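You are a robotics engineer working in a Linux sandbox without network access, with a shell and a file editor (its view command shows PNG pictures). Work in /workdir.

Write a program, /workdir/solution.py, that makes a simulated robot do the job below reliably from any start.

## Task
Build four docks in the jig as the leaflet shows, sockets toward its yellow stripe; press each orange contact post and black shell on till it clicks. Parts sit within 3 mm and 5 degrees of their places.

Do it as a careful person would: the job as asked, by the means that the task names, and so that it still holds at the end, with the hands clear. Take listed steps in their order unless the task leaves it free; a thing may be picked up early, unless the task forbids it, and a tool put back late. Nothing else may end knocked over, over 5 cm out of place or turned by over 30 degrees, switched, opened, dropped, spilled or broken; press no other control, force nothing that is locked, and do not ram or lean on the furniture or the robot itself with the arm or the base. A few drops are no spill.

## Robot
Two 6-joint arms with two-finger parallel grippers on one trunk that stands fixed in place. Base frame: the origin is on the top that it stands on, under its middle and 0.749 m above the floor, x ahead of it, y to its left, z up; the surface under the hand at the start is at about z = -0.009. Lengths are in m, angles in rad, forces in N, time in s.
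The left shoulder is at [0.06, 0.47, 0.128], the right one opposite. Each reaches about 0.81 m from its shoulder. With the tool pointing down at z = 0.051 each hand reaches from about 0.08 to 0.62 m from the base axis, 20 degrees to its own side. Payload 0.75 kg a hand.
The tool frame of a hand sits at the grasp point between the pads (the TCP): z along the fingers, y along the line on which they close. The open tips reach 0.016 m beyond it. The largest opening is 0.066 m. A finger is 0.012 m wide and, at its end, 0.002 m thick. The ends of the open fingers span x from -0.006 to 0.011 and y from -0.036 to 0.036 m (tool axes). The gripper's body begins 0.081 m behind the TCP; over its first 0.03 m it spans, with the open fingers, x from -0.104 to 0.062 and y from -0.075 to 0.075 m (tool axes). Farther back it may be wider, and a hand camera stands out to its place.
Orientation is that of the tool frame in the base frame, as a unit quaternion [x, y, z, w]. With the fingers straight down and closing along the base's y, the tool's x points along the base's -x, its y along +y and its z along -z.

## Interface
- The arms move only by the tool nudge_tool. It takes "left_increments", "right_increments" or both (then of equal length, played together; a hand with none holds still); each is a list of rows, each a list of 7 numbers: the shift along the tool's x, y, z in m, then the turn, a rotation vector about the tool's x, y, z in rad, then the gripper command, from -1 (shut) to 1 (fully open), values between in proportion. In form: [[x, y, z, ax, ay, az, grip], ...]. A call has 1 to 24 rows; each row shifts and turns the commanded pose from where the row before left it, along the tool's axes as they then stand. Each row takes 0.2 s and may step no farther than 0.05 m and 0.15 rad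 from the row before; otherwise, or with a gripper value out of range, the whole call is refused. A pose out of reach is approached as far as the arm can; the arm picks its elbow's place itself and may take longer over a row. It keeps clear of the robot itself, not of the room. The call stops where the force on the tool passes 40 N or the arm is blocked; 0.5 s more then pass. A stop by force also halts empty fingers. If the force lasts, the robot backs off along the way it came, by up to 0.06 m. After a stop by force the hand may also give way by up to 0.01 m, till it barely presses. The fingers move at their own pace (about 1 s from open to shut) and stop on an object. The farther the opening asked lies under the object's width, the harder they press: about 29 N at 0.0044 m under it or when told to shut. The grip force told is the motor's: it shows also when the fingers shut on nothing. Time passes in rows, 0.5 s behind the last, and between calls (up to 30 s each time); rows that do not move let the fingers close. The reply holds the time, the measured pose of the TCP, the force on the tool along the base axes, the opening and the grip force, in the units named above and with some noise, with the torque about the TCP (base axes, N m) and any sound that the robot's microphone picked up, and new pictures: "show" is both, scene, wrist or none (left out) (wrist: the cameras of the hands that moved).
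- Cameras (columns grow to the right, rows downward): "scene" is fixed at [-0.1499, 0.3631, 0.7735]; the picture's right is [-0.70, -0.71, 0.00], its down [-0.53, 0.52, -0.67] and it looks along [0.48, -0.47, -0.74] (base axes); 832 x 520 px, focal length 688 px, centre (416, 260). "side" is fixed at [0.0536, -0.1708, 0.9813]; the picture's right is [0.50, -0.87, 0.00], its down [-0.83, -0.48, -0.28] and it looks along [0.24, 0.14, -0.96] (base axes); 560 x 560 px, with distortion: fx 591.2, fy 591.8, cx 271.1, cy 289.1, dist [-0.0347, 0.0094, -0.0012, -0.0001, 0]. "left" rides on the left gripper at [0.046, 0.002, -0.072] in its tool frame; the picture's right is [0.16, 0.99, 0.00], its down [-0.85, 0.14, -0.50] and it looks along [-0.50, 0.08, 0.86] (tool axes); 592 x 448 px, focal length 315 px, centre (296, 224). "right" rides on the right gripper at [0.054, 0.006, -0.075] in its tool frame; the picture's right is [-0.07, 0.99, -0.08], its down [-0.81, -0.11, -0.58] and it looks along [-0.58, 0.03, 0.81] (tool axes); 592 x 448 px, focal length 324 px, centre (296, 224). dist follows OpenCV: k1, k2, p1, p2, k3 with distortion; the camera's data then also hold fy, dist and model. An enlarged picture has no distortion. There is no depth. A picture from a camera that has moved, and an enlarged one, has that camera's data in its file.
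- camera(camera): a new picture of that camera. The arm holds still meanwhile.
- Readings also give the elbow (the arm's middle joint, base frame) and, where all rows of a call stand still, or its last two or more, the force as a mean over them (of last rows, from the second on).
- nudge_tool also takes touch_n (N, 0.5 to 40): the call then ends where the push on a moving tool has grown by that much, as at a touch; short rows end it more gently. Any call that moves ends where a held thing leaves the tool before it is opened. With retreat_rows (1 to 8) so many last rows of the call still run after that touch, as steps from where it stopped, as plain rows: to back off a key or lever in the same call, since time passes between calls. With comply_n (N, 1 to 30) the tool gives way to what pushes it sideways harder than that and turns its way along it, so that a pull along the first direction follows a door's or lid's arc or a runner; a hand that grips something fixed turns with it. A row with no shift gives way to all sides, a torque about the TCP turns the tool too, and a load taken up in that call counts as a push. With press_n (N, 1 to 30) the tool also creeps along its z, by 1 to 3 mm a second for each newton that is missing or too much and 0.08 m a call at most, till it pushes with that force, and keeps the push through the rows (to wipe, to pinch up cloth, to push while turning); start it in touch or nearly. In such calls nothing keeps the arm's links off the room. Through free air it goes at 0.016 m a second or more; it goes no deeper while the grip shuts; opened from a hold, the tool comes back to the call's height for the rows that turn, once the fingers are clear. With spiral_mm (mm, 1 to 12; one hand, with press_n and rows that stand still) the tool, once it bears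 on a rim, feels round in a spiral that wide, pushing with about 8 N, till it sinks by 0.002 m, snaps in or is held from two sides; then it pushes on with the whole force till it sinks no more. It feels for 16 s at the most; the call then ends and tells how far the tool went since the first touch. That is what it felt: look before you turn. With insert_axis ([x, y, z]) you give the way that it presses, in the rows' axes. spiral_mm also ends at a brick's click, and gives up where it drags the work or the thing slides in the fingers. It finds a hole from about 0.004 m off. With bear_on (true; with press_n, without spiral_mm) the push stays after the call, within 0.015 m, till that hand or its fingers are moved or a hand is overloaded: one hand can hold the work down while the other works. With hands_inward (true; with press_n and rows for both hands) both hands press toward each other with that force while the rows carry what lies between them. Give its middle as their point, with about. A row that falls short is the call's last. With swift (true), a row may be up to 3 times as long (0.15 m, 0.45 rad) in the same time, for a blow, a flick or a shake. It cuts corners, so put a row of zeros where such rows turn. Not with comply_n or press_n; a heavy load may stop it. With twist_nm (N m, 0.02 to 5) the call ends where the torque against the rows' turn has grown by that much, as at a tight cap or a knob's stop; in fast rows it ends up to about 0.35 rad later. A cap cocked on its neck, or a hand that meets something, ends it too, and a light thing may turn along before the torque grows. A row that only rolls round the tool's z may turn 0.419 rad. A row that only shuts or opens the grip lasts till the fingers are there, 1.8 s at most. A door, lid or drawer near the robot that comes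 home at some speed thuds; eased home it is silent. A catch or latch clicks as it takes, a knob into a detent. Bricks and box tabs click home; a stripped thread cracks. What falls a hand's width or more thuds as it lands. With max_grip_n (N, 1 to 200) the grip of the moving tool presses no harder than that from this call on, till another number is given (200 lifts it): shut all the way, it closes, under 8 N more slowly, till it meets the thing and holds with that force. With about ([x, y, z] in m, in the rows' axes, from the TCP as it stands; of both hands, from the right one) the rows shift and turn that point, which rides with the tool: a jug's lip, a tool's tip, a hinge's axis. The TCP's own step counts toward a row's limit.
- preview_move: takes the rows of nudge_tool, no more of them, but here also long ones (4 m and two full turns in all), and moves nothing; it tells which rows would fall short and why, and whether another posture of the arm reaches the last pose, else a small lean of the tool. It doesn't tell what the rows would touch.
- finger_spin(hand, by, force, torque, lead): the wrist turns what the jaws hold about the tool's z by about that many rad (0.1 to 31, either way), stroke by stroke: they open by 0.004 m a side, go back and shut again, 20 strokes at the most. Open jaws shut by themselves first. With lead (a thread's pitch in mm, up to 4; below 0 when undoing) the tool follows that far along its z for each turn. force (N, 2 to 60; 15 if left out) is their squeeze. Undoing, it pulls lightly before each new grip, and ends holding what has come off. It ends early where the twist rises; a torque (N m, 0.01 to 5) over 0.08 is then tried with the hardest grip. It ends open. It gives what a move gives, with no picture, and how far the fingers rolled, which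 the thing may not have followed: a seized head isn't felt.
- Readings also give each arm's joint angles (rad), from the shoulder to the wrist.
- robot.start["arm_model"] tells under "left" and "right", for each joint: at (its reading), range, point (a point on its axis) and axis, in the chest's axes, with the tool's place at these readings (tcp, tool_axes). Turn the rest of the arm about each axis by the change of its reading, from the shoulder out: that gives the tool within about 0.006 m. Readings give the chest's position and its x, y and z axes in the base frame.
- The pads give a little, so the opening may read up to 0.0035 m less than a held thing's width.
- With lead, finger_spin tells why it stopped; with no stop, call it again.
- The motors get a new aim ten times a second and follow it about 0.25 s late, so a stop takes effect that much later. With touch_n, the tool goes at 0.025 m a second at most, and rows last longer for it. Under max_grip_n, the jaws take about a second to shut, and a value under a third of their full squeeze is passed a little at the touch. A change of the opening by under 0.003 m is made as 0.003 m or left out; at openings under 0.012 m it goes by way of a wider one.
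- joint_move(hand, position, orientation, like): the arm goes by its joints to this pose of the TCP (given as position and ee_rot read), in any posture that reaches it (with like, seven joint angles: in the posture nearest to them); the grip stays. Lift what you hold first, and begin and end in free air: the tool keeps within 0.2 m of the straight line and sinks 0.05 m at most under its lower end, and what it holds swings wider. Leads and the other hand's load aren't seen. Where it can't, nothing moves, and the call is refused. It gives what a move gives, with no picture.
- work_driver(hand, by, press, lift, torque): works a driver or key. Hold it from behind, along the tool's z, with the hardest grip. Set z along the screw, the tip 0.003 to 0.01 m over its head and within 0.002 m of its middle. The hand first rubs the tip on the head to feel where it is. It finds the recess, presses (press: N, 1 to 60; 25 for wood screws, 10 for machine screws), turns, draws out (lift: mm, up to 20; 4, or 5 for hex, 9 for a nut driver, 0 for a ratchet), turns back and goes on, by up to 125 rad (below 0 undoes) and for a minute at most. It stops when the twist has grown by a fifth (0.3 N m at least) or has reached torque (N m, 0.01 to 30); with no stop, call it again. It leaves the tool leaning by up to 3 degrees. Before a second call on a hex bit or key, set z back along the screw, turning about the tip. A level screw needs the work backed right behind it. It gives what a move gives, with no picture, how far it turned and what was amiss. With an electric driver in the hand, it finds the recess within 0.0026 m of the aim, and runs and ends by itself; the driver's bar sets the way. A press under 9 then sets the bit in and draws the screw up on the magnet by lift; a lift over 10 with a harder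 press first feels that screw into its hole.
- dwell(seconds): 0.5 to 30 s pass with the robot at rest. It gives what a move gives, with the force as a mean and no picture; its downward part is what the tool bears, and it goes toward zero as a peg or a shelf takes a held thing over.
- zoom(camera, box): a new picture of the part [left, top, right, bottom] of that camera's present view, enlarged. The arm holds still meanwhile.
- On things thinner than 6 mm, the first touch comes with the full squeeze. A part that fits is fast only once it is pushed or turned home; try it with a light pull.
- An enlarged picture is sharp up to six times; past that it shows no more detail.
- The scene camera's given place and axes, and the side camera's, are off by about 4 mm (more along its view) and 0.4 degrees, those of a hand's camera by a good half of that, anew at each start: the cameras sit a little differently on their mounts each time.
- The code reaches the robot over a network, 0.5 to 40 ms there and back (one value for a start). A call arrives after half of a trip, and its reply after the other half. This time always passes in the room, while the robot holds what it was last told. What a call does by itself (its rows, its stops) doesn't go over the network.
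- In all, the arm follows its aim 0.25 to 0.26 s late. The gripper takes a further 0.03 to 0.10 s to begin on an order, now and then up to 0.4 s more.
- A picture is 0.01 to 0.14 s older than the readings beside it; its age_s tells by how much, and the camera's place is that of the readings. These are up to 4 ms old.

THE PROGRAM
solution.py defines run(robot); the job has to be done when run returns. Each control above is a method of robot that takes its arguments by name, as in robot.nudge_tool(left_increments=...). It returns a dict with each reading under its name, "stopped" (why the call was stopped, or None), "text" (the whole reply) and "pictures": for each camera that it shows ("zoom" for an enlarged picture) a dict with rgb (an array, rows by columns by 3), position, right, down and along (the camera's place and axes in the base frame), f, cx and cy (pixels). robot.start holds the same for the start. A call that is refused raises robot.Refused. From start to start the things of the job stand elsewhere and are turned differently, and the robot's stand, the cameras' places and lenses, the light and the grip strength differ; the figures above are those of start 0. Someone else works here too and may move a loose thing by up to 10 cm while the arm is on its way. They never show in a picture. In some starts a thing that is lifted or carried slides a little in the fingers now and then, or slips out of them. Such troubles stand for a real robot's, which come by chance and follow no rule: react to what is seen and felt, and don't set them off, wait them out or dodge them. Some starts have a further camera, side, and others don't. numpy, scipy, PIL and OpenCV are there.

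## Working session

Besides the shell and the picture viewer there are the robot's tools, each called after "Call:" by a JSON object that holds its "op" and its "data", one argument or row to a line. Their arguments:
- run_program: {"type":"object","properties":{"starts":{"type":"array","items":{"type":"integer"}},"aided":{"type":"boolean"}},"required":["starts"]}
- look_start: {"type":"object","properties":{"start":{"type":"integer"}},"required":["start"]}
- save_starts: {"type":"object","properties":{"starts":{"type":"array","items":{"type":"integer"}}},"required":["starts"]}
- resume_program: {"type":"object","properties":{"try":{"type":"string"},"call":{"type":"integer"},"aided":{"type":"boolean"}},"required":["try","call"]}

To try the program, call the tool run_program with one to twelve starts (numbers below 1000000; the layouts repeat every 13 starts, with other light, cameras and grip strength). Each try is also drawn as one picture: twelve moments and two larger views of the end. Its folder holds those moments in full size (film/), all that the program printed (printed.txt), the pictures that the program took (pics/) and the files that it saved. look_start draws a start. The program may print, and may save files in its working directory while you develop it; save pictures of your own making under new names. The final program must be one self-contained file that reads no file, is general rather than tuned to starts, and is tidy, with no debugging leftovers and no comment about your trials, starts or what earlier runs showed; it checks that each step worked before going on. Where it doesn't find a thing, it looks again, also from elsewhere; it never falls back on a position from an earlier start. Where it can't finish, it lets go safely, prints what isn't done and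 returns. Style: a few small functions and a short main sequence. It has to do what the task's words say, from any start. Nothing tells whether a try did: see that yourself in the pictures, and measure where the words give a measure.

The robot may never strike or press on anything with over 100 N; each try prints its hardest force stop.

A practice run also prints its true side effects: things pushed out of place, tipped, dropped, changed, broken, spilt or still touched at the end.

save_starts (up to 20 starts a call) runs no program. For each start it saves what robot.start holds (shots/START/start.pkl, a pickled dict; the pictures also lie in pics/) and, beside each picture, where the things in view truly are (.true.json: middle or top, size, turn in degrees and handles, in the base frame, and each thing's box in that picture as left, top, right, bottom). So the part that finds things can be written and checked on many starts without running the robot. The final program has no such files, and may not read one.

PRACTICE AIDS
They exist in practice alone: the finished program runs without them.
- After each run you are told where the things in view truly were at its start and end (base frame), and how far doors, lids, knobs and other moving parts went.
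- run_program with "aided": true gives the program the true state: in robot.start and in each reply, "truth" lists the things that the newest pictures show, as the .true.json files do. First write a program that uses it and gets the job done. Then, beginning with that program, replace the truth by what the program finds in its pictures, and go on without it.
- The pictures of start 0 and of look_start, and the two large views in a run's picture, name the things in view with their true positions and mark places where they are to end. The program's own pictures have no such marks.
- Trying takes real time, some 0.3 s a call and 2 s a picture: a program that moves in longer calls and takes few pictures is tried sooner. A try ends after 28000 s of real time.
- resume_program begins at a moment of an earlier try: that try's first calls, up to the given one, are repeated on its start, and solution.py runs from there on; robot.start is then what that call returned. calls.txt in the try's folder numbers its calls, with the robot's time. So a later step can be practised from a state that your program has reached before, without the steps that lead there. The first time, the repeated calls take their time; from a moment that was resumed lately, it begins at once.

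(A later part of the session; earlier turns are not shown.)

View /tmp/a.png

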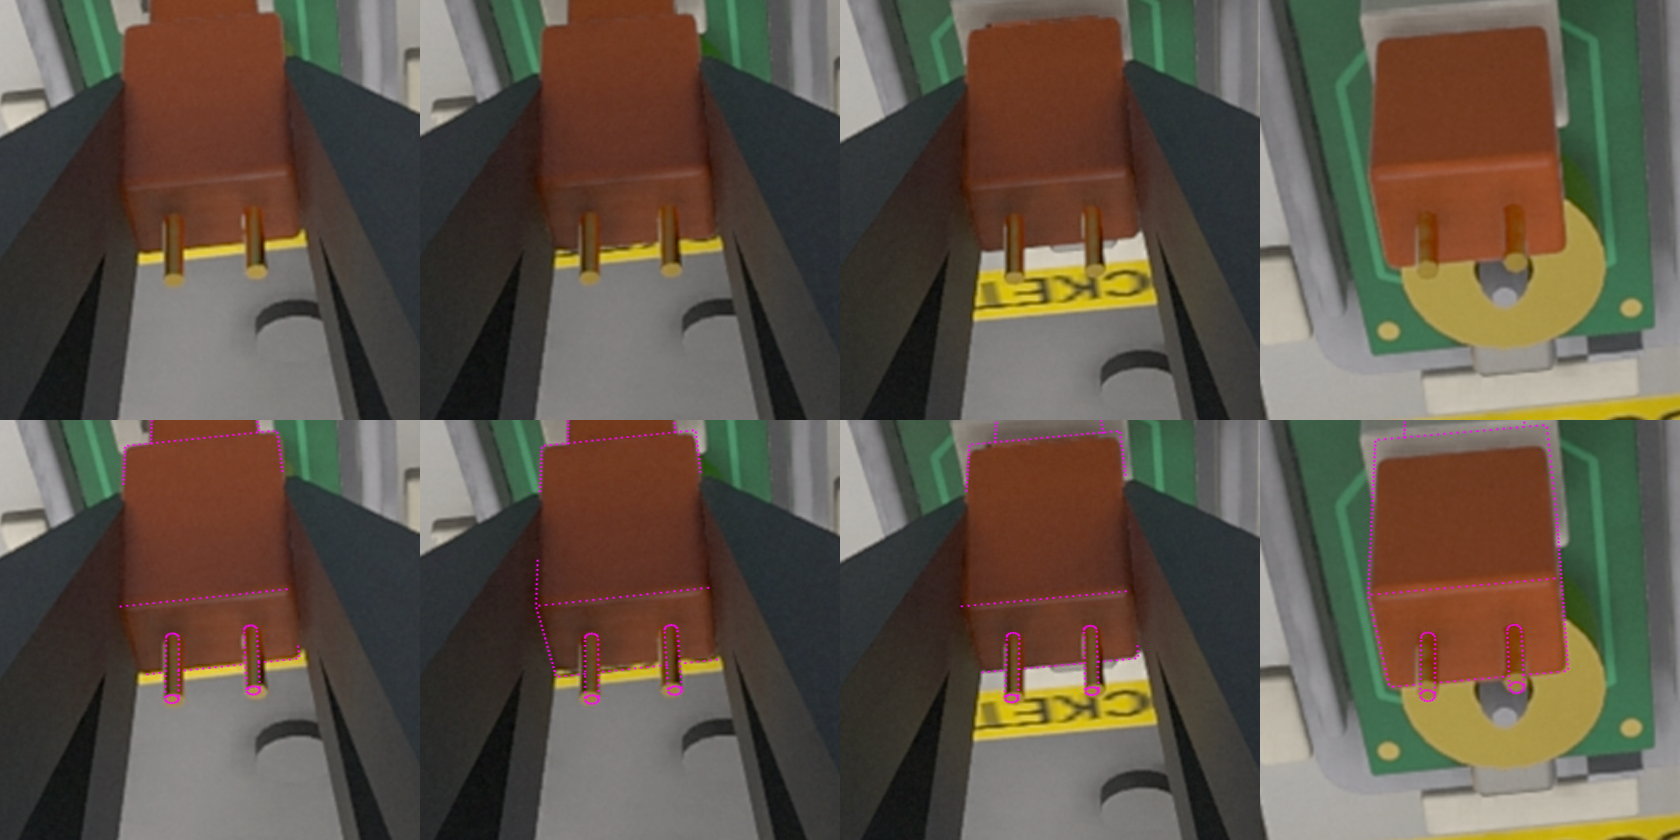

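```bash
cd /workdir; wc -l src/*.py; cat src/a_geom.py src/b_shapes.py
```

```text
   68 src/a_geom.py
  151 src/b_shapes.py
  145 src/c_view.py
  229 src/d_arm.py
   90 src/e_calib.py
  175 src/f_bench.py
  142 src/g_plan.py
  232 src/h_hand.py
 1232 total
"""Builds four docks in the jig: plate, board, ring, post and shell, as on the leaflet.

Wire models of the parts are fitted to the edges in the hand cameras' pictures, and the
hands are steered by what they see. Lengths are in mm and angles in rad.
"""
import functools
import itertools
from dataclasses import dataclass

import cv2
import numpy as np
from scipy.optimize import least_squares
from scipy.spatial import ConvexHull
from scipy.spatial.transform import Rotation

DEG = np.pi / 180
inv, norm = np.linalg.inv, np.linalg.norm

NESTS = (-105, -35, 35, 105)   # along the jig, from its middle
TRAY, TABLE = -13.7, -19.7     # heights from the jig's top


# ---------------------------------------------------------------- poses

def pose(rot, place=(0, 0, 0)):
    out = np.eye(4)
    out[:3, :3], out[:3, 3] = rot, place
    return out


def shift(x=0.0, y=0.0, z=0.0):
    return pose(np.eye(3), (x, y, z))


def turn(x=0.0, y=0.0, z=0.0):
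    return pose(cv2.Rodrigues(np.array([x, y, z], float))[0])


def moved(frame, step):
    """The frame after a shift and a turn about its own origin, both in the outer axes."""
    return pose(turn(*step[3:])[:3, :3] @ frame[:3, :3], frame[:3, 3] + step[:3])


def between(start, end):
    """The step that moved() needs to get from one frame to another."""
    spin = Rotation.from_matrix(end[:3, :3] @ start[:3, :3].T).as_rotvec()
    return np.r_[end[:3, 3] - start[:3, 3], spin]


def apply(frame, points):
    return np.asarray(points) @ frame[:3, :3].T + frame[:3, 3]


def unit(vectors):
    return vectors / (norm(vectors, axis=-1, keepdims=True) + 1e-12)


def yaw_of(frame):
    return np.arctan2(frame[1, 0], frame[0, 0])


def tilt_of(frame):
    return np.arccos(np.clip(frame[2, 2], -1, 1))


def frame_from(axes, place):
    """A pose from the robot's figures: three axes, and a place in m."""
    return pose(Rotation.from_matrix(np.transpose(axes)).as_matrix(), np.array(place) * 1e3)


# ---------------------------------------------------------------- wire models

def outline(half_x, half_y, z, radius=0.0, x=0.0, y=0.0, slope=0.0):
    """The corners of a rectangle with rounded corners, anticlockwise."""
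    arc = np.linspace(0, np.pi / 2, 4 if radius else 1)
    signs = [(1, 1), (-1, 1), (-1, -1), (1, -1)]
    points = np.concatenate([np.c_[x + sx * (half_x - radius) + radius * np.cos(arc + k * np.pi / 2),
                                   y + sy * (half_y - radius) + radius * np.sin(arc + k * np.pi / 2)]
                             for k, (sx, sy) in enumerate(signs)])
    return np.c_[points, z + slope * points[:, 1]]


def circle(radius, z, x=0.0, y=0.0):
    arc = np.linspace(0, 2 * np.pi, 24 if radius > 5 else 16, endpoint=False)
    return np.c_[x + radius * np.cos(arc), y + radius * np.sin(arc), np.full_like(arc, z)]


def box(half_x, half_y, low, high, radius=0.0, x=0.0, y=0.0):
    return [outline(half_x, half_y, z, radius, x, y) for z in (low, high)]


def edges_of(loops):
    """Each edge of a stack of loops: its two ends and the normals of the faces beside it."""
    caps = [unit(np.cross(loop, np.roll(loop, -1, 0)).sum(0)) * np.ones_like(loop) for loop in loops[[0, -1]]]
    onward = np.roll(loops, -1, 1)
    if len(loops) == 1:
        return np.stack([loops[0], onward[0], *caps], 1)
    sides = unit(np.cross(onward[1:] - loops[:-1], loops[1:] - onward[:-1]))
    faces = np.concatenate([[-caps[0]], sides, [caps[1]]])
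    level = np.stack([loops, onward, faces[:-1], faces[1:]], 2)
    upright = np.stack([loops[:-1], loops[1:], np.roll(sides, 1, 1), sides], 2)
    return np.concatenate([level, upright]).reshape(-1, 4, 3)


class Shape:
    """Convex solids (stacks of loops) and marks (single loops), sampled along their edges."""

    def __init__(self, pieces, scale=1.0, step=1.0, creases=True):
        self.pieces = pieces = [np.array(piece) * scale for piece in pieces]
        self.corners = np.concatenate([piece.reshape(-1, 3) for piece in pieces])
        self.middle = (self.corners.min(0) + self.corners.max(0)) / 2
        self.radius = norm(self.corners - self.middle, axis=1).max()
        self.solids = [np.unique(ConvexHull(piece.reshape(-1, 3)).equations.round(5), axis=0)
                       for piece in pieces if len(piece) > 1]
        edges = np.concatenate([edges_of(piece) for piece in pieces])
        length = norm(edges[:, 1] - edges[:, 0], axis=1) / step / scale
        counts = np.maximum(1, length.round().astype(int))
        along = np.concatenate([(np.arange(count) + 0.5) / count for count in counts])[:, None]
        first, second, *self.faces = np.repeat(edges, counts, 0).transpose(1, 0, 2)
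        self.points, self.ways = first + along * (second - first), unit(second - first)
        self.weights = np.repeat(length / counts, counts)
        marked = (self.faces[0] == self.faces[1]).all(1)
        self.sharp = marked | (((self.faces[0] * self.faces[1]).sum(1) < 0.6) & creases)
        self.raised = self.points + 1.6 * marked[:, None] * self.faces[0]   # marks may lie a little under the surface

    def hides(self, eye, points, margin):
        """Which of the points the shape, grown by the margin, hides from the eye."""
        hidden = np.zeros(len(points), bool)
        for planes in self.solids:
            near, far = (place @ planes[:, :3].T + planes[:, 3] - margin for place in (eye, points))
            share = near / (near - far + 1e-12)
            enters = np.where(near > 0, np.where(far >= 0, 2, share), 0).max(1)
            hidden |= enters < np.where((near <= 0) & (far > 0), share, 1).min(1)
        return hidden

    def showing(self, eye):
        """The samples that show as edges from the eye."""
        one, other = ((unit(eye - self.points) * face).sum(1) for face in self.faces)
        chosen = np.flatnonzero(((one > 0) != (other > 0)) | (self.sharp & (np.minimum(one, other) > 0.15)))
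        return chosen[~self.hides(eye, self.raised[chosen], -0.03)]

    def distance(self, points):
        """About how far each of the points lies outside the shape."""
        return np.min([(points @ planes[:, :3].T + planes[:, 3]).max(-1) for planes in self.solids], 0)


def finger_shape(width):
    """The fingers in the hand's frame: origin between their tips, z toward the wrist, y across."""
    return Shape([[outline(4.98, 0.84, 0, 0, 0, side * (width / 2 + 0.77)),
                   outline(15.8, 7.63, 39.24, 0, 3.02, side * (width / 2 + 11.33))] for side in (1, -1)], creases=False)


def body_shape(width):
    """The rest of the hand, with its camera, in the same frame."""
    roots = [[outline(half, 9, z, 0, 2, side * (width / 2 + out)) for half, z, out in ((16, 39, 11), (29, 65, 15), (24, 95, 13))]
             for side in (1, -1)]
    return Shape([*roots, box(21, 76, 95, 120), box(38, 38, 120, 240), box(12, 14, 86, 130, 0, -49), box(50, 30, 117, 175, 0, 67)], step=5)


def jig_shape(scale):
    lugs = [box(2.59, 5.01, 0, 2.23, 0, nest + x, y) for nest in NESTS for x in (-23.83, 23.83) for y in (-20.38, 20.38)]
    lugs += [box(11.17, 2.61, 0, 2.23, 0, nest, y) for nest in NESTS for y in (-34.33, 34.33)]
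    return Shape([box(145.6, 48.37, -11.6, 0, 0, 0, 1.57), [outline(141.6, 5.22, 0.05, 0, 0, 44.68)], *lugs], scale, 2.0)


def tray_shape(scale):
    """What stands out from the tray: its rim and the stands on which the parts come."""
    rim = [piece for side in (1, -1) for piece in (box(341, 1.7, TRAY, TRAY + 3.5, 0, 0, 71.4 + side * 126),
                                                   box(1.7, 126, TRAY, TRAY + 3.5, 0, side * 339, 71.4))]
    stands = [piece for k in range(4) for piece in ([circle(6.55, z, 44.3 * k - 151.2, 87) for z in (TRAY, TRAY + 4)],
                                                    box(7.5, 5.6, TRAY, TRAY + 4.7, 0, 42.6 * k + 24.2, 87),
                                                    box(13, 20, TRAY, TRAY + 6, 0, 68.4 * k - 101.4, 153))]
    return Shape(rim + stands, scale, 2.0)


def leaflet_shape(scale):
    """The room behind the tray in which the leaflet leans."""
    return Shape([[outline(300, 100, TABLE, 0, 0, 305), outline(300, 25, 310, 0, 0, 380)]], scale, 30)


def robot_shape(arms):
    """The pole and the arms' feet, in the base frame."""
    pole = [[circle(radius, z) for z in (-20, top)] for radius, top in ((58, 45), (38, 110), (22, 600))]
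    feet = [piece for x, y, _ in (arm.chain.points[1] for arm in arms)
            for piece in (box(104, 104, -20, 15, 0, x, y), [circle(88, z, x, y) for z in (0, 90)])]
    return Shape(pole + feet, step=10)


def plate_shape(scale):
    pegs = [[circle(2.08, 2.5, 0, 10.55), circle(2.08, 16.5, 0, 10.55), circle(0.94, 18.8, 0, 10.55)],
            [circle(1.73, 2.5, 8.6, -22.38), circle(1.73, 9.15, 8.6, -22.38), circle(0.94, 12.05, 8.6, -22.38)]]
    pairs = [piece for side in (1, -1) for piece in (box(0.95, 18.8, 2.5, 8.2, 0, side * 16.96),
                                                     box(11.27, 1.77, 2.5, 4.63, 0, 0, side * 20.05),
                                                     box(2.8, 0.37, 2.5, 6.6, 0, -9.5, side * 28.25))]
    return Shape([box(20.5, 31, 0, 2.5, 4.6), [outline(9.47, 2.57, 2.55, 0, 2.86, 25.68)], *pegs, *pairs], scale)


def board_shape(scale):
    marks = [outline(5.0, 3.08, 9.8, 0, 0, -8.41), circle(2.78, 1.45, 0, 10.52), circle(2.47, 1.45, 8.61, -22.32)]
    marks += [circle(0.97, 1.45, x, y) for x, y in ((11.94, 23.26), (-11.94, 23.26), (-11.94, -23.26), (11.94, -16.03))]
    return Shape([box(14.11, 26, 0, 1.4), box(7.53, 5.64, 1.4, 9.77, 0, 0, -8.41), box(3.61, 2.84, 1.4, 4.08, 0, 0, 24.86),
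                  box(2.83, 2.38, 1.4, 2.36, 0, -2.88, -20.31), *[[mark] for mark in marks]], scale, 0.8)


def ring_shape(scale):
    return Shape([[circle(9.05, 0), circle(9.05, 7.6)], [circle(2.64, 7.65)], [circle(2.64, -0.05)[::-1]]], scale, 0.6)


def post_shape(scale):
    pins = [[circle(0.5, z, x) for z in (25.9, 32)] for x in (-3.07, 3.07)]
    return Shape([box(6.55, 4.15, 7.2, 25.9), box(4.62, 2.7, 0, 7.2), *pins], scale, 0.5)


def shell_shape(scale):
    walls = [outline(20.7, 31.1, 0, 4.25), outline(20.71, 31.11, 3.63, 4.25),
             outline(15.42, 28.35, 34.81, 4.69, slope=0.162), outline(14.59, 27.48, 36.73, 3.78, slope=0.162)]
    marks = [outline(12.97, 25.84, 36.73, 2.15, slope=0.162), outline(5.05, 2.03, 35.35, 0, 0, -8.53, 0.162),
             outline(7.13, 9.64, 35.35, 1.5, 1.9, 12.22, 0.162)]
    return Shape([walls, *[[mark] for mark in marks]], scale)
```

```bash
cd /workdir; cat src/c_view.py src/d_arm.py
```

```text
# ---------------------------------------------------------------- pictures

class View:
    """A picture, the pose of the camera that took it, and the things known to be in its way."""

    def __init__(self, picture, camera, cover):
        self.rgb, self.camera, self.cover = picture["rgb"], camera, cover
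        self.focal, self.centre = picture["f"], np.array([picture["cx"], picture["cy"]]) - 0.5
        self.size = np.array(self.rgb.shape[1::-1])
        self.tones = cv2.GaussianBlur(np.float32(255 * (self.rgb / 255) ** 0.7), (0, 0), 0.7)
        self.grain = max(1.0, 2.5 * np.median(norm(np.diff(self.tones[::4], axis=1), axis=2)) / 1.73)

    def pixels(self, points):
        local = apply(inv(self.camera), points)
        return local[..., :2] / np.maximum(local[..., 2:], 1) * self.focal + self.centre

    def on_level(self, pixel, height):
        ray = self.camera[:3, :3] @ np.r_[pixel - self.centre, self.focal]
        return self.camera[:3, 3] + ray * (height - self.camera[2, 3]) / ray[2]

    def per_mm(self, point):
        return self.focal / max(apply(inv(self.camera), point)[2], 30)

    def edges(self, shape, frame, cover):
        """The shape's edge samples that are in sight: places, pixels, normals and weights."""
        eye = self.camera[:3, 3]
        chosen = shape.showing(apply(inv(frame), eye))
        points = apply(frame, shape.points[chosen])
        pixels = self.pixels(points)
        seen = ((pixels > 3) & (pixels < self.size - 4)).all(1)
        for other, place in [*self.cover, *cover]:
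            seen &= ~other.hides(apply(inv(place), eye), apply(inv(place), points), 0.4)
        along = unit(self.pixels(points + 0.1 * shape.ways[chosen] @ frame[:3, :3].T) - pixels)
        return points[seen], pixels[seen], along[seen, ::-1] * (1, -1), shape.weights[chosen][seen]

    def steps(self, pixels, normals, reach):
        """The strongest steps in tone along each normal: their offsets and how much each counts."""
        offsets = np.arange(-reach - 1.5, reach + 1.6, 0.5)
        lines = np.float32(pixels[:, None] + offsets[:, None] * normals[:, None])
        aside = np.float32(normals[:, None, ::-1] * (1, -1))
        tones = sum(cv2.remap(self.tones, lines + by * aside, None, cv2.INTER_CUBIC, borderMode=cv2.BORDER_REPLICATE)
                    for by in (-1.5, 0, 1.5)) / 3
        slope = norm(tones[:, 2:] - tones[:, :-2], axis=2) / 1.73
        before, here, after = slope[:, :-2], slope[:, 1:-1], slope[:, 2:]
        strength = np.where((here > before) & (here >= after), here, 0)
        offsets = offsets[2:-2] + np.clip((before - after) / np.minimum(before - 2 * here + after, -1e-6), -1, 1) / 4
        best = np.argsort(-strength, 1)[:, :4]
        offsets, strength = (np.take_along_axis(values, best, 1) for values in (offsets, strength))
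        clear = strength ** 3 / (strength ** 3 + self.grain ** 3)
        return offsets, clear * np.sqrt(strength / (strength[:, :1] + 1e-6))

    def fit(self, shape, guess, reach, doubt, cover=()):
        """The pose near the guess at which the shape's edges lie on the picture's, and the share that do.

        Edges are sought within reach (mm); doubt says how far off each of the guess's six values may be.
        """
        frame, prior = guess, np.diag(np.asarray(doubt, float) ** -2)
        per_mm = self.per_mm(apply(guess, shape.middle))
        finest = max(3.0, 0.4 * per_mm)
        for radius in np.geomspace(max(reach * per_mm, finest), finest, 4):
            points, pixels, normals, weights = self.edges(shape, frame, cover)
            if len(points) < 15:
                return guess, 0.0
            offsets, counts = self.steps(pixels, normals, radius)
            local = apply(inv(self.camera), points)
            pull = np.c_[normals, -(normals * local[:, :2]).sum(1) / local[:, 2]] * self.focal / local[:, 2:]
            pull = pull @ self.camera[:3, :3].T
            rates, step, back = np.c_[pull, np.cross(points - frame[:3, 3], pull)], np.zeros(6), between(frame, guess)
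            for spread in np.geomspace(radius / 2, radius / 5, 6):
                likely = counts * np.exp(-0.5 * ((offsets - (rates @ step)[:, None]) / spread) ** 2)
                weighted = rates.T * weights / (likely.sum(1) + 0.25) / (2 * spread) ** 2
                step = np.linalg.solve((weighted * likely.sum(1)) @ rates + prior,
                                       weighted @ (likely * offsets).sum(1) + prior @ back)
            frame = moved(frame, step)
        near = counts * (abs(offsets - (rates @ step)[:, None]) < 0.5 * finest)
        return frame, np.average(np.minimum(1, 1.5 * near.max(1)), weights=weights)

    def search(self, shape, guesses, reach, cover=()):
        """The guesses, each slid level by up to reach (mm) to where it matches best, the best first."""
        per_mm = self.per_mm(apply(guesses[0], shape.middle))
        cell = max(1.0, per_mm * min(0.6, shape.radius / 35))
        small = cv2.resize(self.tones, None, fx=1 / cell, fy=1 / cell, interpolation=cv2.INTER_AREA)
        slope = (cv2.Sobel(small, -1, 1, 0) + 1j * cv2.Sobel(small, -1, 0, 1)) / 8
        field = (slope ** 2).mean(2) / ((abs(slope) ** 2).mean(2) + (1.5 * self.grain) ** 2)
        span = int(reach * per_mm / cell) + 1
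        field = np.pad(cv2.GaussianBlur(np.dstack([field.real, field.imag]), (0, 0), 0.8), ((span,) * 2, (span,) * 2, (0, 0)))
        windows = np.lib.stride_tricks.sliding_window_view(field, (2 * span + 1,) * 2, (0, 1))
        found = []
        for guess in guesses:
            _, pixels, normals, weights = (values[::2] for values in self.edges(shape, guess, cover))
            columns, rows = np.minimum((pixels + 0.5) / cell, np.array(small.shape[1::-1]) - 1).astype(int).T
            wanted = np.c_[normals[:, 0] ** 2 - normals[:, 1] ** 2, 2 * normals.prod(1)] * weights[:, None]
            match = np.tensordot(np.float32(wanted), windows[rows, columns], 2) / (weights.sum() + 10)
            best = np.array(np.unravel_index(match.argmax(), match.shape))[::-1]
            middle = apply(guess, shape.middle)
            slide = self.on_level(self.pixels(middle) + (best - span) * cell, middle[2]) - middle
            found.append((-match.max(), len(found), shift(*slide) @ guess))
        return [frame for _, _, frame in sorted(found)]

    def find(self, shape, guesses, reach, doubt, cover=(), tries=3):
        """The best fit that starts from any of the guesses, or a little beside the best of those."""
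        def best_from(starts, reach):
            return max((self.fit(shape, start, reach, doubt, cover) for start in starts), key=lambda fitted: fitted[1])
        found, score = best_from(self.search(shape, guesses, reach, cover)[:tries], 1.5)
        if score < 0.45:
            return found, score
        farther, down = 0.035 * (apply(found, shape.middle) - self.camera[:3, 3]), self.camera[:3, 1]
        hops = [shift(*farther * far + down * low) @ found for far in (0, -1, 1) for low in (0, -1, 1)]
        return best_from([guesses[0], *hops[:1 if shape.radius > 100 else 9]], 0.7)

    def shows(self, places):
        """Whether each of the places is in the picture's upper part and clear of the fingers."""
        clear = np.zeros(self.size[::-1], np.uint8)
        clear[1:self.size[1] * 5 // 9, 1:-1] = 1
        fingers, hand = self.cover[0]
        for finger in fingers.pieces:
            blot(clear, self.pixels(apply(hand, finger.reshape(-1, 3))), 10)
        columns, rows = np.moveaxis(np.clip(self.pixels(places), 0, self.size - 1).astype(int), -1, 0)
        return clear[rows, columns] > 0

    def colours(self, places):
        return np.float32(cv2.remap(self.rgb, np.float32(self.pixels(places)), None, cv2.INTER_LINEAR))


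def blot(mask, corners, margin):
    """Clears a mask within these corners and a margin around them."""
    hull = cv2.convexHull(np.int32(corners + 0.5))
    cv2.polylines(cv2.fillConvexPoly(mask, hull, 0), [hull], True, 0, 2 * margin)


def coloured(rgb, colour):
    """Where a picture has this colour; its values are shares of the tray's grey."""
    red, green, blue = np.moveaxis(rgb, -1, 0)
    return {"yellow": (np.minimum(red, green) > 1.35 * blue) & (green > 0.68 * red) & (red > 0.85 * green) & (red > 0.7),
            "green": (green > 1.3 * red) & (green > 1.2 * blue) & (green > 0.4),
            "orange": (red > 1.55 * green) & (red > 1.55 * blue) & (red > 0.6),
            "black": rgb.max(-1) < 0.55}[colour]


def level_grid(low, high, height):
    """Places on a level, a millimetre apart, as rows along x."""
    x, y = np.meshgrid(np.arange(low[0], high[0]), np.arange(low[1], high[1]))
    return np.dstack([x, y, np.full(x.shape, float(height))])


# ---------------------------------------------------------------- arms

TIPS = pose(np.diag([-1, 1, -1]), (4.48, 0, 15.24))   # the hand's frame in the robot's tool frame
JOINTS = [0, 1, 3, 4, 5, 6]                           # the readings that are real joints
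STIFFNESS = np.array([43, 265, 200, 10, 37, 10])      # of each joint, in N m per rad
JOINT_SETS = sorted((np.flatnonzero(used) for used in itertools.product((0, 1), repeat=6) if any(used)),
                    key=lambda used: np.array([5, 4, 5, 1, 1, 1])[used].sum())   # the finest movers first


class Trouble(Exception):
    """A step did not go as planned."""


def angle_about(axis, start, end):
    return np.arctan2(np.linalg.det([axis, start, end]), start @ end - (start @ axis) * (end @ axis))


class Chain:
    """The links and joints of an arm as the robot describes them, in the base frame."""

    def __init__(self, model, chest):
        self.at, self.limits, points, axes = (np.array(model[key])[JOINTS] for key in ("at", "range", "point", "axis"))
        self.points, self.axes = (points + chest) * 1e3, unit(axes)
        self.home = frame_from(model["tool_axes"], np.add(model["tcp"], chest)) @ TIPS

    def links(self, angles):
        frames = [np.eye(4)]
        for axis, point, change in zip(self.axes, self.points, angles - self.at):
            rot = cv2.Rodrigues(axis * change)[0]
            frames.append(frames[-1] @ pose(rot, point - rot @ point))
        return frames

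    def hand(self, angles):
        return self.links(angles)[-1] @ self.home

    def levers(self, angles):
        """How fast each joint lifts the hand's weight, in m per rad."""
        frames = self.links(angles)
        weight = apply(frames[-1] @ self.home, (20, 0, 135))
        return np.array([np.linalg.det([(frame[:3, :3] @ axis)[:2], (weight - apply(frame, point))[:2]])
                         for frame, axis, point in zip(frames, self.axes, self.points)]) / 1e3

    def angles(self, hand):
        """The elbow-up joint angles for a pose of the hand, or None if it is too far."""
        def spun(joint, change):
            return cv2.Rodrigues(self.axes[joint] * change)[0]
        motion, axes = hand @ inv(self.home), self.axes
        upper, lower = self.points[2] - self.points[1], self.points[4] - self.points[2]
        wrist = apply(motion, self.points[4]) - self.points[1]
        bend = (wrist @ wrist - upper @ upper - lower @ lower) / (2 * norm(upper) * norm(lower))
        if abs(bend) > 1:
            return None
        waist = angle_about(axes[0], upper + lower, wrist)
        elbow = np.arccos(bend) - angle_about(axes[2], upper, lower)
        shoulder = angle_about(axes[1], upper + spun(2, elbow) @ lower, spun(0, -waist) @ wrist)
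        rest = (spun(0, waist) @ spun(1, shoulder) @ spun(2, elbow)).T @ motion[:3, :3]
        pitch = np.arccos(np.clip(axes[3] @ rest @ axes[5], -1, 1)) - self.at[4]
        roll = angle_about(axes[3], spun(4, pitch) @ axes[5], rest @ axes[5])
        twist = angle_about(axes[5], axes[4], (spun(3, roll) @ spun(4, pitch)).T @ rest @ axes[4])
        return (self.at + (waist, shoulder, elbow, roll, pitch, twist) + np.pi) % (2 * np.pi) - np.pi


class Arm:
    """An arm with its camera. Once it is calibrated, its poses are in the jig's frame."""

    def __init__(self, robot, name):
        self.robot, self.name, self.side = robot, name, 1 if name == "left" else -1
        self.chain = Chain(robot.start["arm_model"][name], (0, 0, robot.start["chest position"][2]))
        self.lens = robot.start["pictures"][name]
        self.mount = inv(self.chain.home) @ frame_from([self.lens[key] for key in ("right", "down", "along")],
                                                       self.lens["position"])
        self.base, self.offsets, self.sag = np.eye(4), np.zeros(6), np.zeros(6)
        self.trim = np.eye(4)                                      # a correction that holds near the present pose
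        self.grey = np.full(3, 90.0)                               # the tray's colour in this camera
        self.lag = np.array([0, 28, 0, 0, 0, 0]) / 1e3            # the middle of each joint's dead band
        self.friction = np.array([2.7, 20, 7.5, 3, 4.5, 3]) / 1e3  # and half its width
        self.opening, self.aim, self.clicked = 66.0, None, False
        self.read(robot.start)

    def read(self, reply):
        """Takes in the readings; the tool's position is read more finely than the joints."""
        self.reply, self.width = reply, reply[self.name + "_width"] * 1e3
        angles = np.array(reply[self.name + "_joint angles"])[JOINTS]
        place, *nudged = ((self.chain.hand(angles + step) @ inv(TIPS))[:3, 3] for step in np.eye(7, 6, -1) / 1e3)
        rates, miss = nudged - place, np.array(reply[self.name + "_position"]) * 1e3 - place
        self.angles = angles + rates @ np.linalg.solve(rates.T @ rates + 0.02 * np.eye(3), miss) / 1e3
        self.clicked |= any(sound in str(reply.get("heard")) for sound in ("snap", "click"))

    @property
    def hand(self):
        return self.hand_at(self.angles)

    def bend(self, angles):
        return self.offsets + self.sag * self.chain.levers(angles)

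    def hand_at(self, angles):
        return self.trim @ self.base @ self.chain.hand(angles + self.bend(angles))

    def angles_for(self, hand, margin=0.0):
        """The joint readings at which the hand truly has this pose, or None if it is out of reach."""
        angles = self.chain.angles(inv(self.trim @ self.base) @ hand)
        if angles is None:
            return None
        angles = angles - self.bend(angles - self.offsets)
        room = np.r_[angles - self.chain.limits[:, 0], self.chain.limits[:, 1] - angles, angles[2] - 0.15, angles[4] - 0.3]
        return angles if room.min() > 0.04 + margin else None

    def reaches(self, *hands):
        return all(self.angles_for(hand, 0.08) is not None for hand in hands)

    def jump(self, hand):
        """Goes through free air to a pose in the base frame, which also makes the motors' aim known."""
        tool, self.aim = hand @ inv(TIPS), self.chain.angles(hand)
        self.read(self.robot.joint_move(hand=self.name, position=(tool[:3, 3] / 1e3).tolist(),
                                        orientation=Rotation.from_matrix(tool[:3, :3]).as_quat().tolist(),
                                        like=np.insert(self.aim, 2, 0).tolist()))

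    def play(self, aims):
        """Gives the motors these aims, in rows that are short enough."""
        aims = [row for last, aim in zip([self.aim, *aims], aims)
                for row in np.linspace(last, aim, 2 + int(abs(aim - last) @ (13, 13, 11, 7, 7, 7)))[1:]]
        tools = [self.chain.hand(aim) @ inv(TIPS) for aim in (self.aim, *aims)]
        steps = [between(np.eye(4), inv(last) @ tool) for last, tool in zip(tools, tools[1:])]
        rows = [np.r_[step[:3] / 1e3, step[3:], self.opening / 33 - 1].tolist() for step in steps]
        for first in range(0, len(rows), 24):
            self.read(self.robot.nudge_tool(**{self.name + "_increments": rows[first:first + 24]}))
            if self.reply["stopped"] or "out of reach" in self.reply["text"]:
                self.aim = self.angles
                raise Trouble(f"the {self.name} arm stopped: {self.reply['stopped'] or 'out of reach'}")
        self.aim = aims[-1]

    def grip(self, opening):
        self.opening = opening
        self.play([self.aim] * 4)

    def aim_for(self, angles, ways):
        """The aim that brings the joints to these angles when they come moving these ways."""
        droop = np.array([0, 0.075, 0, 0, 0, 0]) * self.chain.levers(angles)
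        return angles + self.lag + droop + ways * self.friction

    def follow(self, path, learn=True):
        """Leads the joints along a path against their friction, and learns from where they end."""
        start, steps = self.angles, np.diff([self.angles, *path], axis=0)
        ways = np.clip(steps / 1e-4, -1, 1)
        aims = [self.aim_for(start, 0.7 * ways[0]), *map(self.aim_for, path, ways)]
        self.play([*aims, aims[-1]])
        if learn:
            miss = np.clip(path[-1] - self.angles, -0.008, 0.008) * abs(ways[-1])
            stuck = (abs(self.angles - start) < 7e-4) & (miss * ways[-1] > 0)
            miss += 1e-3 * ways[-1] * stuck
            self.lag += 0.5 * miss
            self.friction += 0.1 * miss * ways[-1]

    def line(self, start, goal, pace):
        """Joint angles along a straight way to the goal, at pace mm a row and slower at both ends."""
        end, here = self.angles_for(goal), self.hand_at(start)[:3, 3]
        if end is None:
            raise Trouble(f"a pose is out of the {self.name} arm's reach")
        rows = max(norm(goal[:3, 3] - here) / pace, abs(end - start).sum() / 0.1)
        path = []
        for share in (1 - np.cos(np.linspace(0, np.pi, int(1.6 * rows) + 3)[1:])) / 2:
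            angles = start + share * (end - start)
            straight = self.angles_for(pose(self.hand_at(angles)[:3, :3], here + share * (goal[:3, 3] - here)), -0.03)
            path.append((angles, straight))
        return [pair[all(straight is not None for _, straight in path)] for pair in path]

    def go(self, *goals, pace=30.0, learn=True):
        path = [self.angles]
        for goal in goals:
            path += self.line(path[-1], goal, pace)
        self.follow(path[1:], learn)

    def rates(self, point):
        """How each joint moves a frame that rides with the hand."""
        return np.transpose([between(self.hand @ point, self.hand_at(self.angles + step) @ point) * 1e3
                             for step in np.eye(6) / 1e3])

    def settle(self, goal, slack, point=np.eye(4)):
        """Nudges as few and as fine joints as will do, till a frame in the hand is within slack of its goal."""
        misses = []
        for _ in range(12):
            miss = between(self.hand @ point, goal @ point) / slack
            misses.append(miss)
            if abs(miss).max() < 1 or (len(misses) > 3 and np.max(misses[-4:], 0)[2] < -1):
                break
            rates, step = self.rates(point) / np.array(slack)[:, None], np.zeros(6)
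            for joints in JOINT_SETS:
                change = np.linalg.lstsq(rates[:, joints], miss)[0]
                if abs(rates[:, joints] @ change - miss).max() < 0.8:
                    break
            step[joints] = change
            self.follow([self.angles + step * min(1, 0.04 / abs(step).max())])

    def push(self, force):
        """Bears straight down with about so many N from where the hand is; 0 lets the arm go slack."""
        levers = -self.rates(np.eye(4))[2] / 1e3
        aim = self.aim_for(self.angles, np.clip(force * levers, -1, 1)) + force * levers / STIFFNESS
        self.play([*np.linspace(self.aim, aim, 4)[1:], aim])

    def view_of(self, picture):
        return View(picture, self.hand @ self.mount, [(finger_shape(self.width), self.hand)])

    def look(self, points=None, margin=0.0):
        """A new picture, enlarged on these points and so many mm around them."""
        if points is None:
            return self.view_of(self.robot.camera(camera=self.name)["pictures"][self.name])
        whole = self.view_of(self.lens)
        pixels, rim = whole.pixels(points), margin * whole.per_mm(np.mean(points, 0))
        low, high = np.clip([pixels.min(0) - rim, pixels.max(0) + rim], 0, whole.size)
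        half = whole.size * max(1 / 6, *((high - low) / whole.size)) / 2
        middle = np.clip((low + high) / 2, half, whole.size - half)
        frame = np.r_[middle - half, middle + half].round().astype(int).tolist()
        return self.view_of(self.robot.zoom(camera=self.name, box=frame)["pictures"]["zoom"])

    def facing(self, target, distance, yaw=0.0, tilt=(0.0, 0.0)):
        """The pose that has a place in the clear part of the picture, leaning as far as the arm's reach needs."""
        sight = apply(self.mount, distance * np.array([0, -np.sin(23 * DEG), np.cos(23 * DEG)]))
        across = unit(np.cross(target - apply(self.base, self.chain.points[1]), (0, 0, 1)))
        for lean in np.array(sorted(range(-20, 60, 5), key=abs)) * DEG:
            hand = shift(*target) @ turn(*across * lean) @ turn(*tilt) @ turn(z=np.pi / 2 + yaw) @ shift(*-sight)
            if self.reaches(hand):
                return hand
        raise Trouble(f"the {self.name} camera cannot get a view")

    def rest(self):
        """The pose, in the base frame, in which the hand is out of the way."""
        return shift(260, self.side * 430, 190)
```

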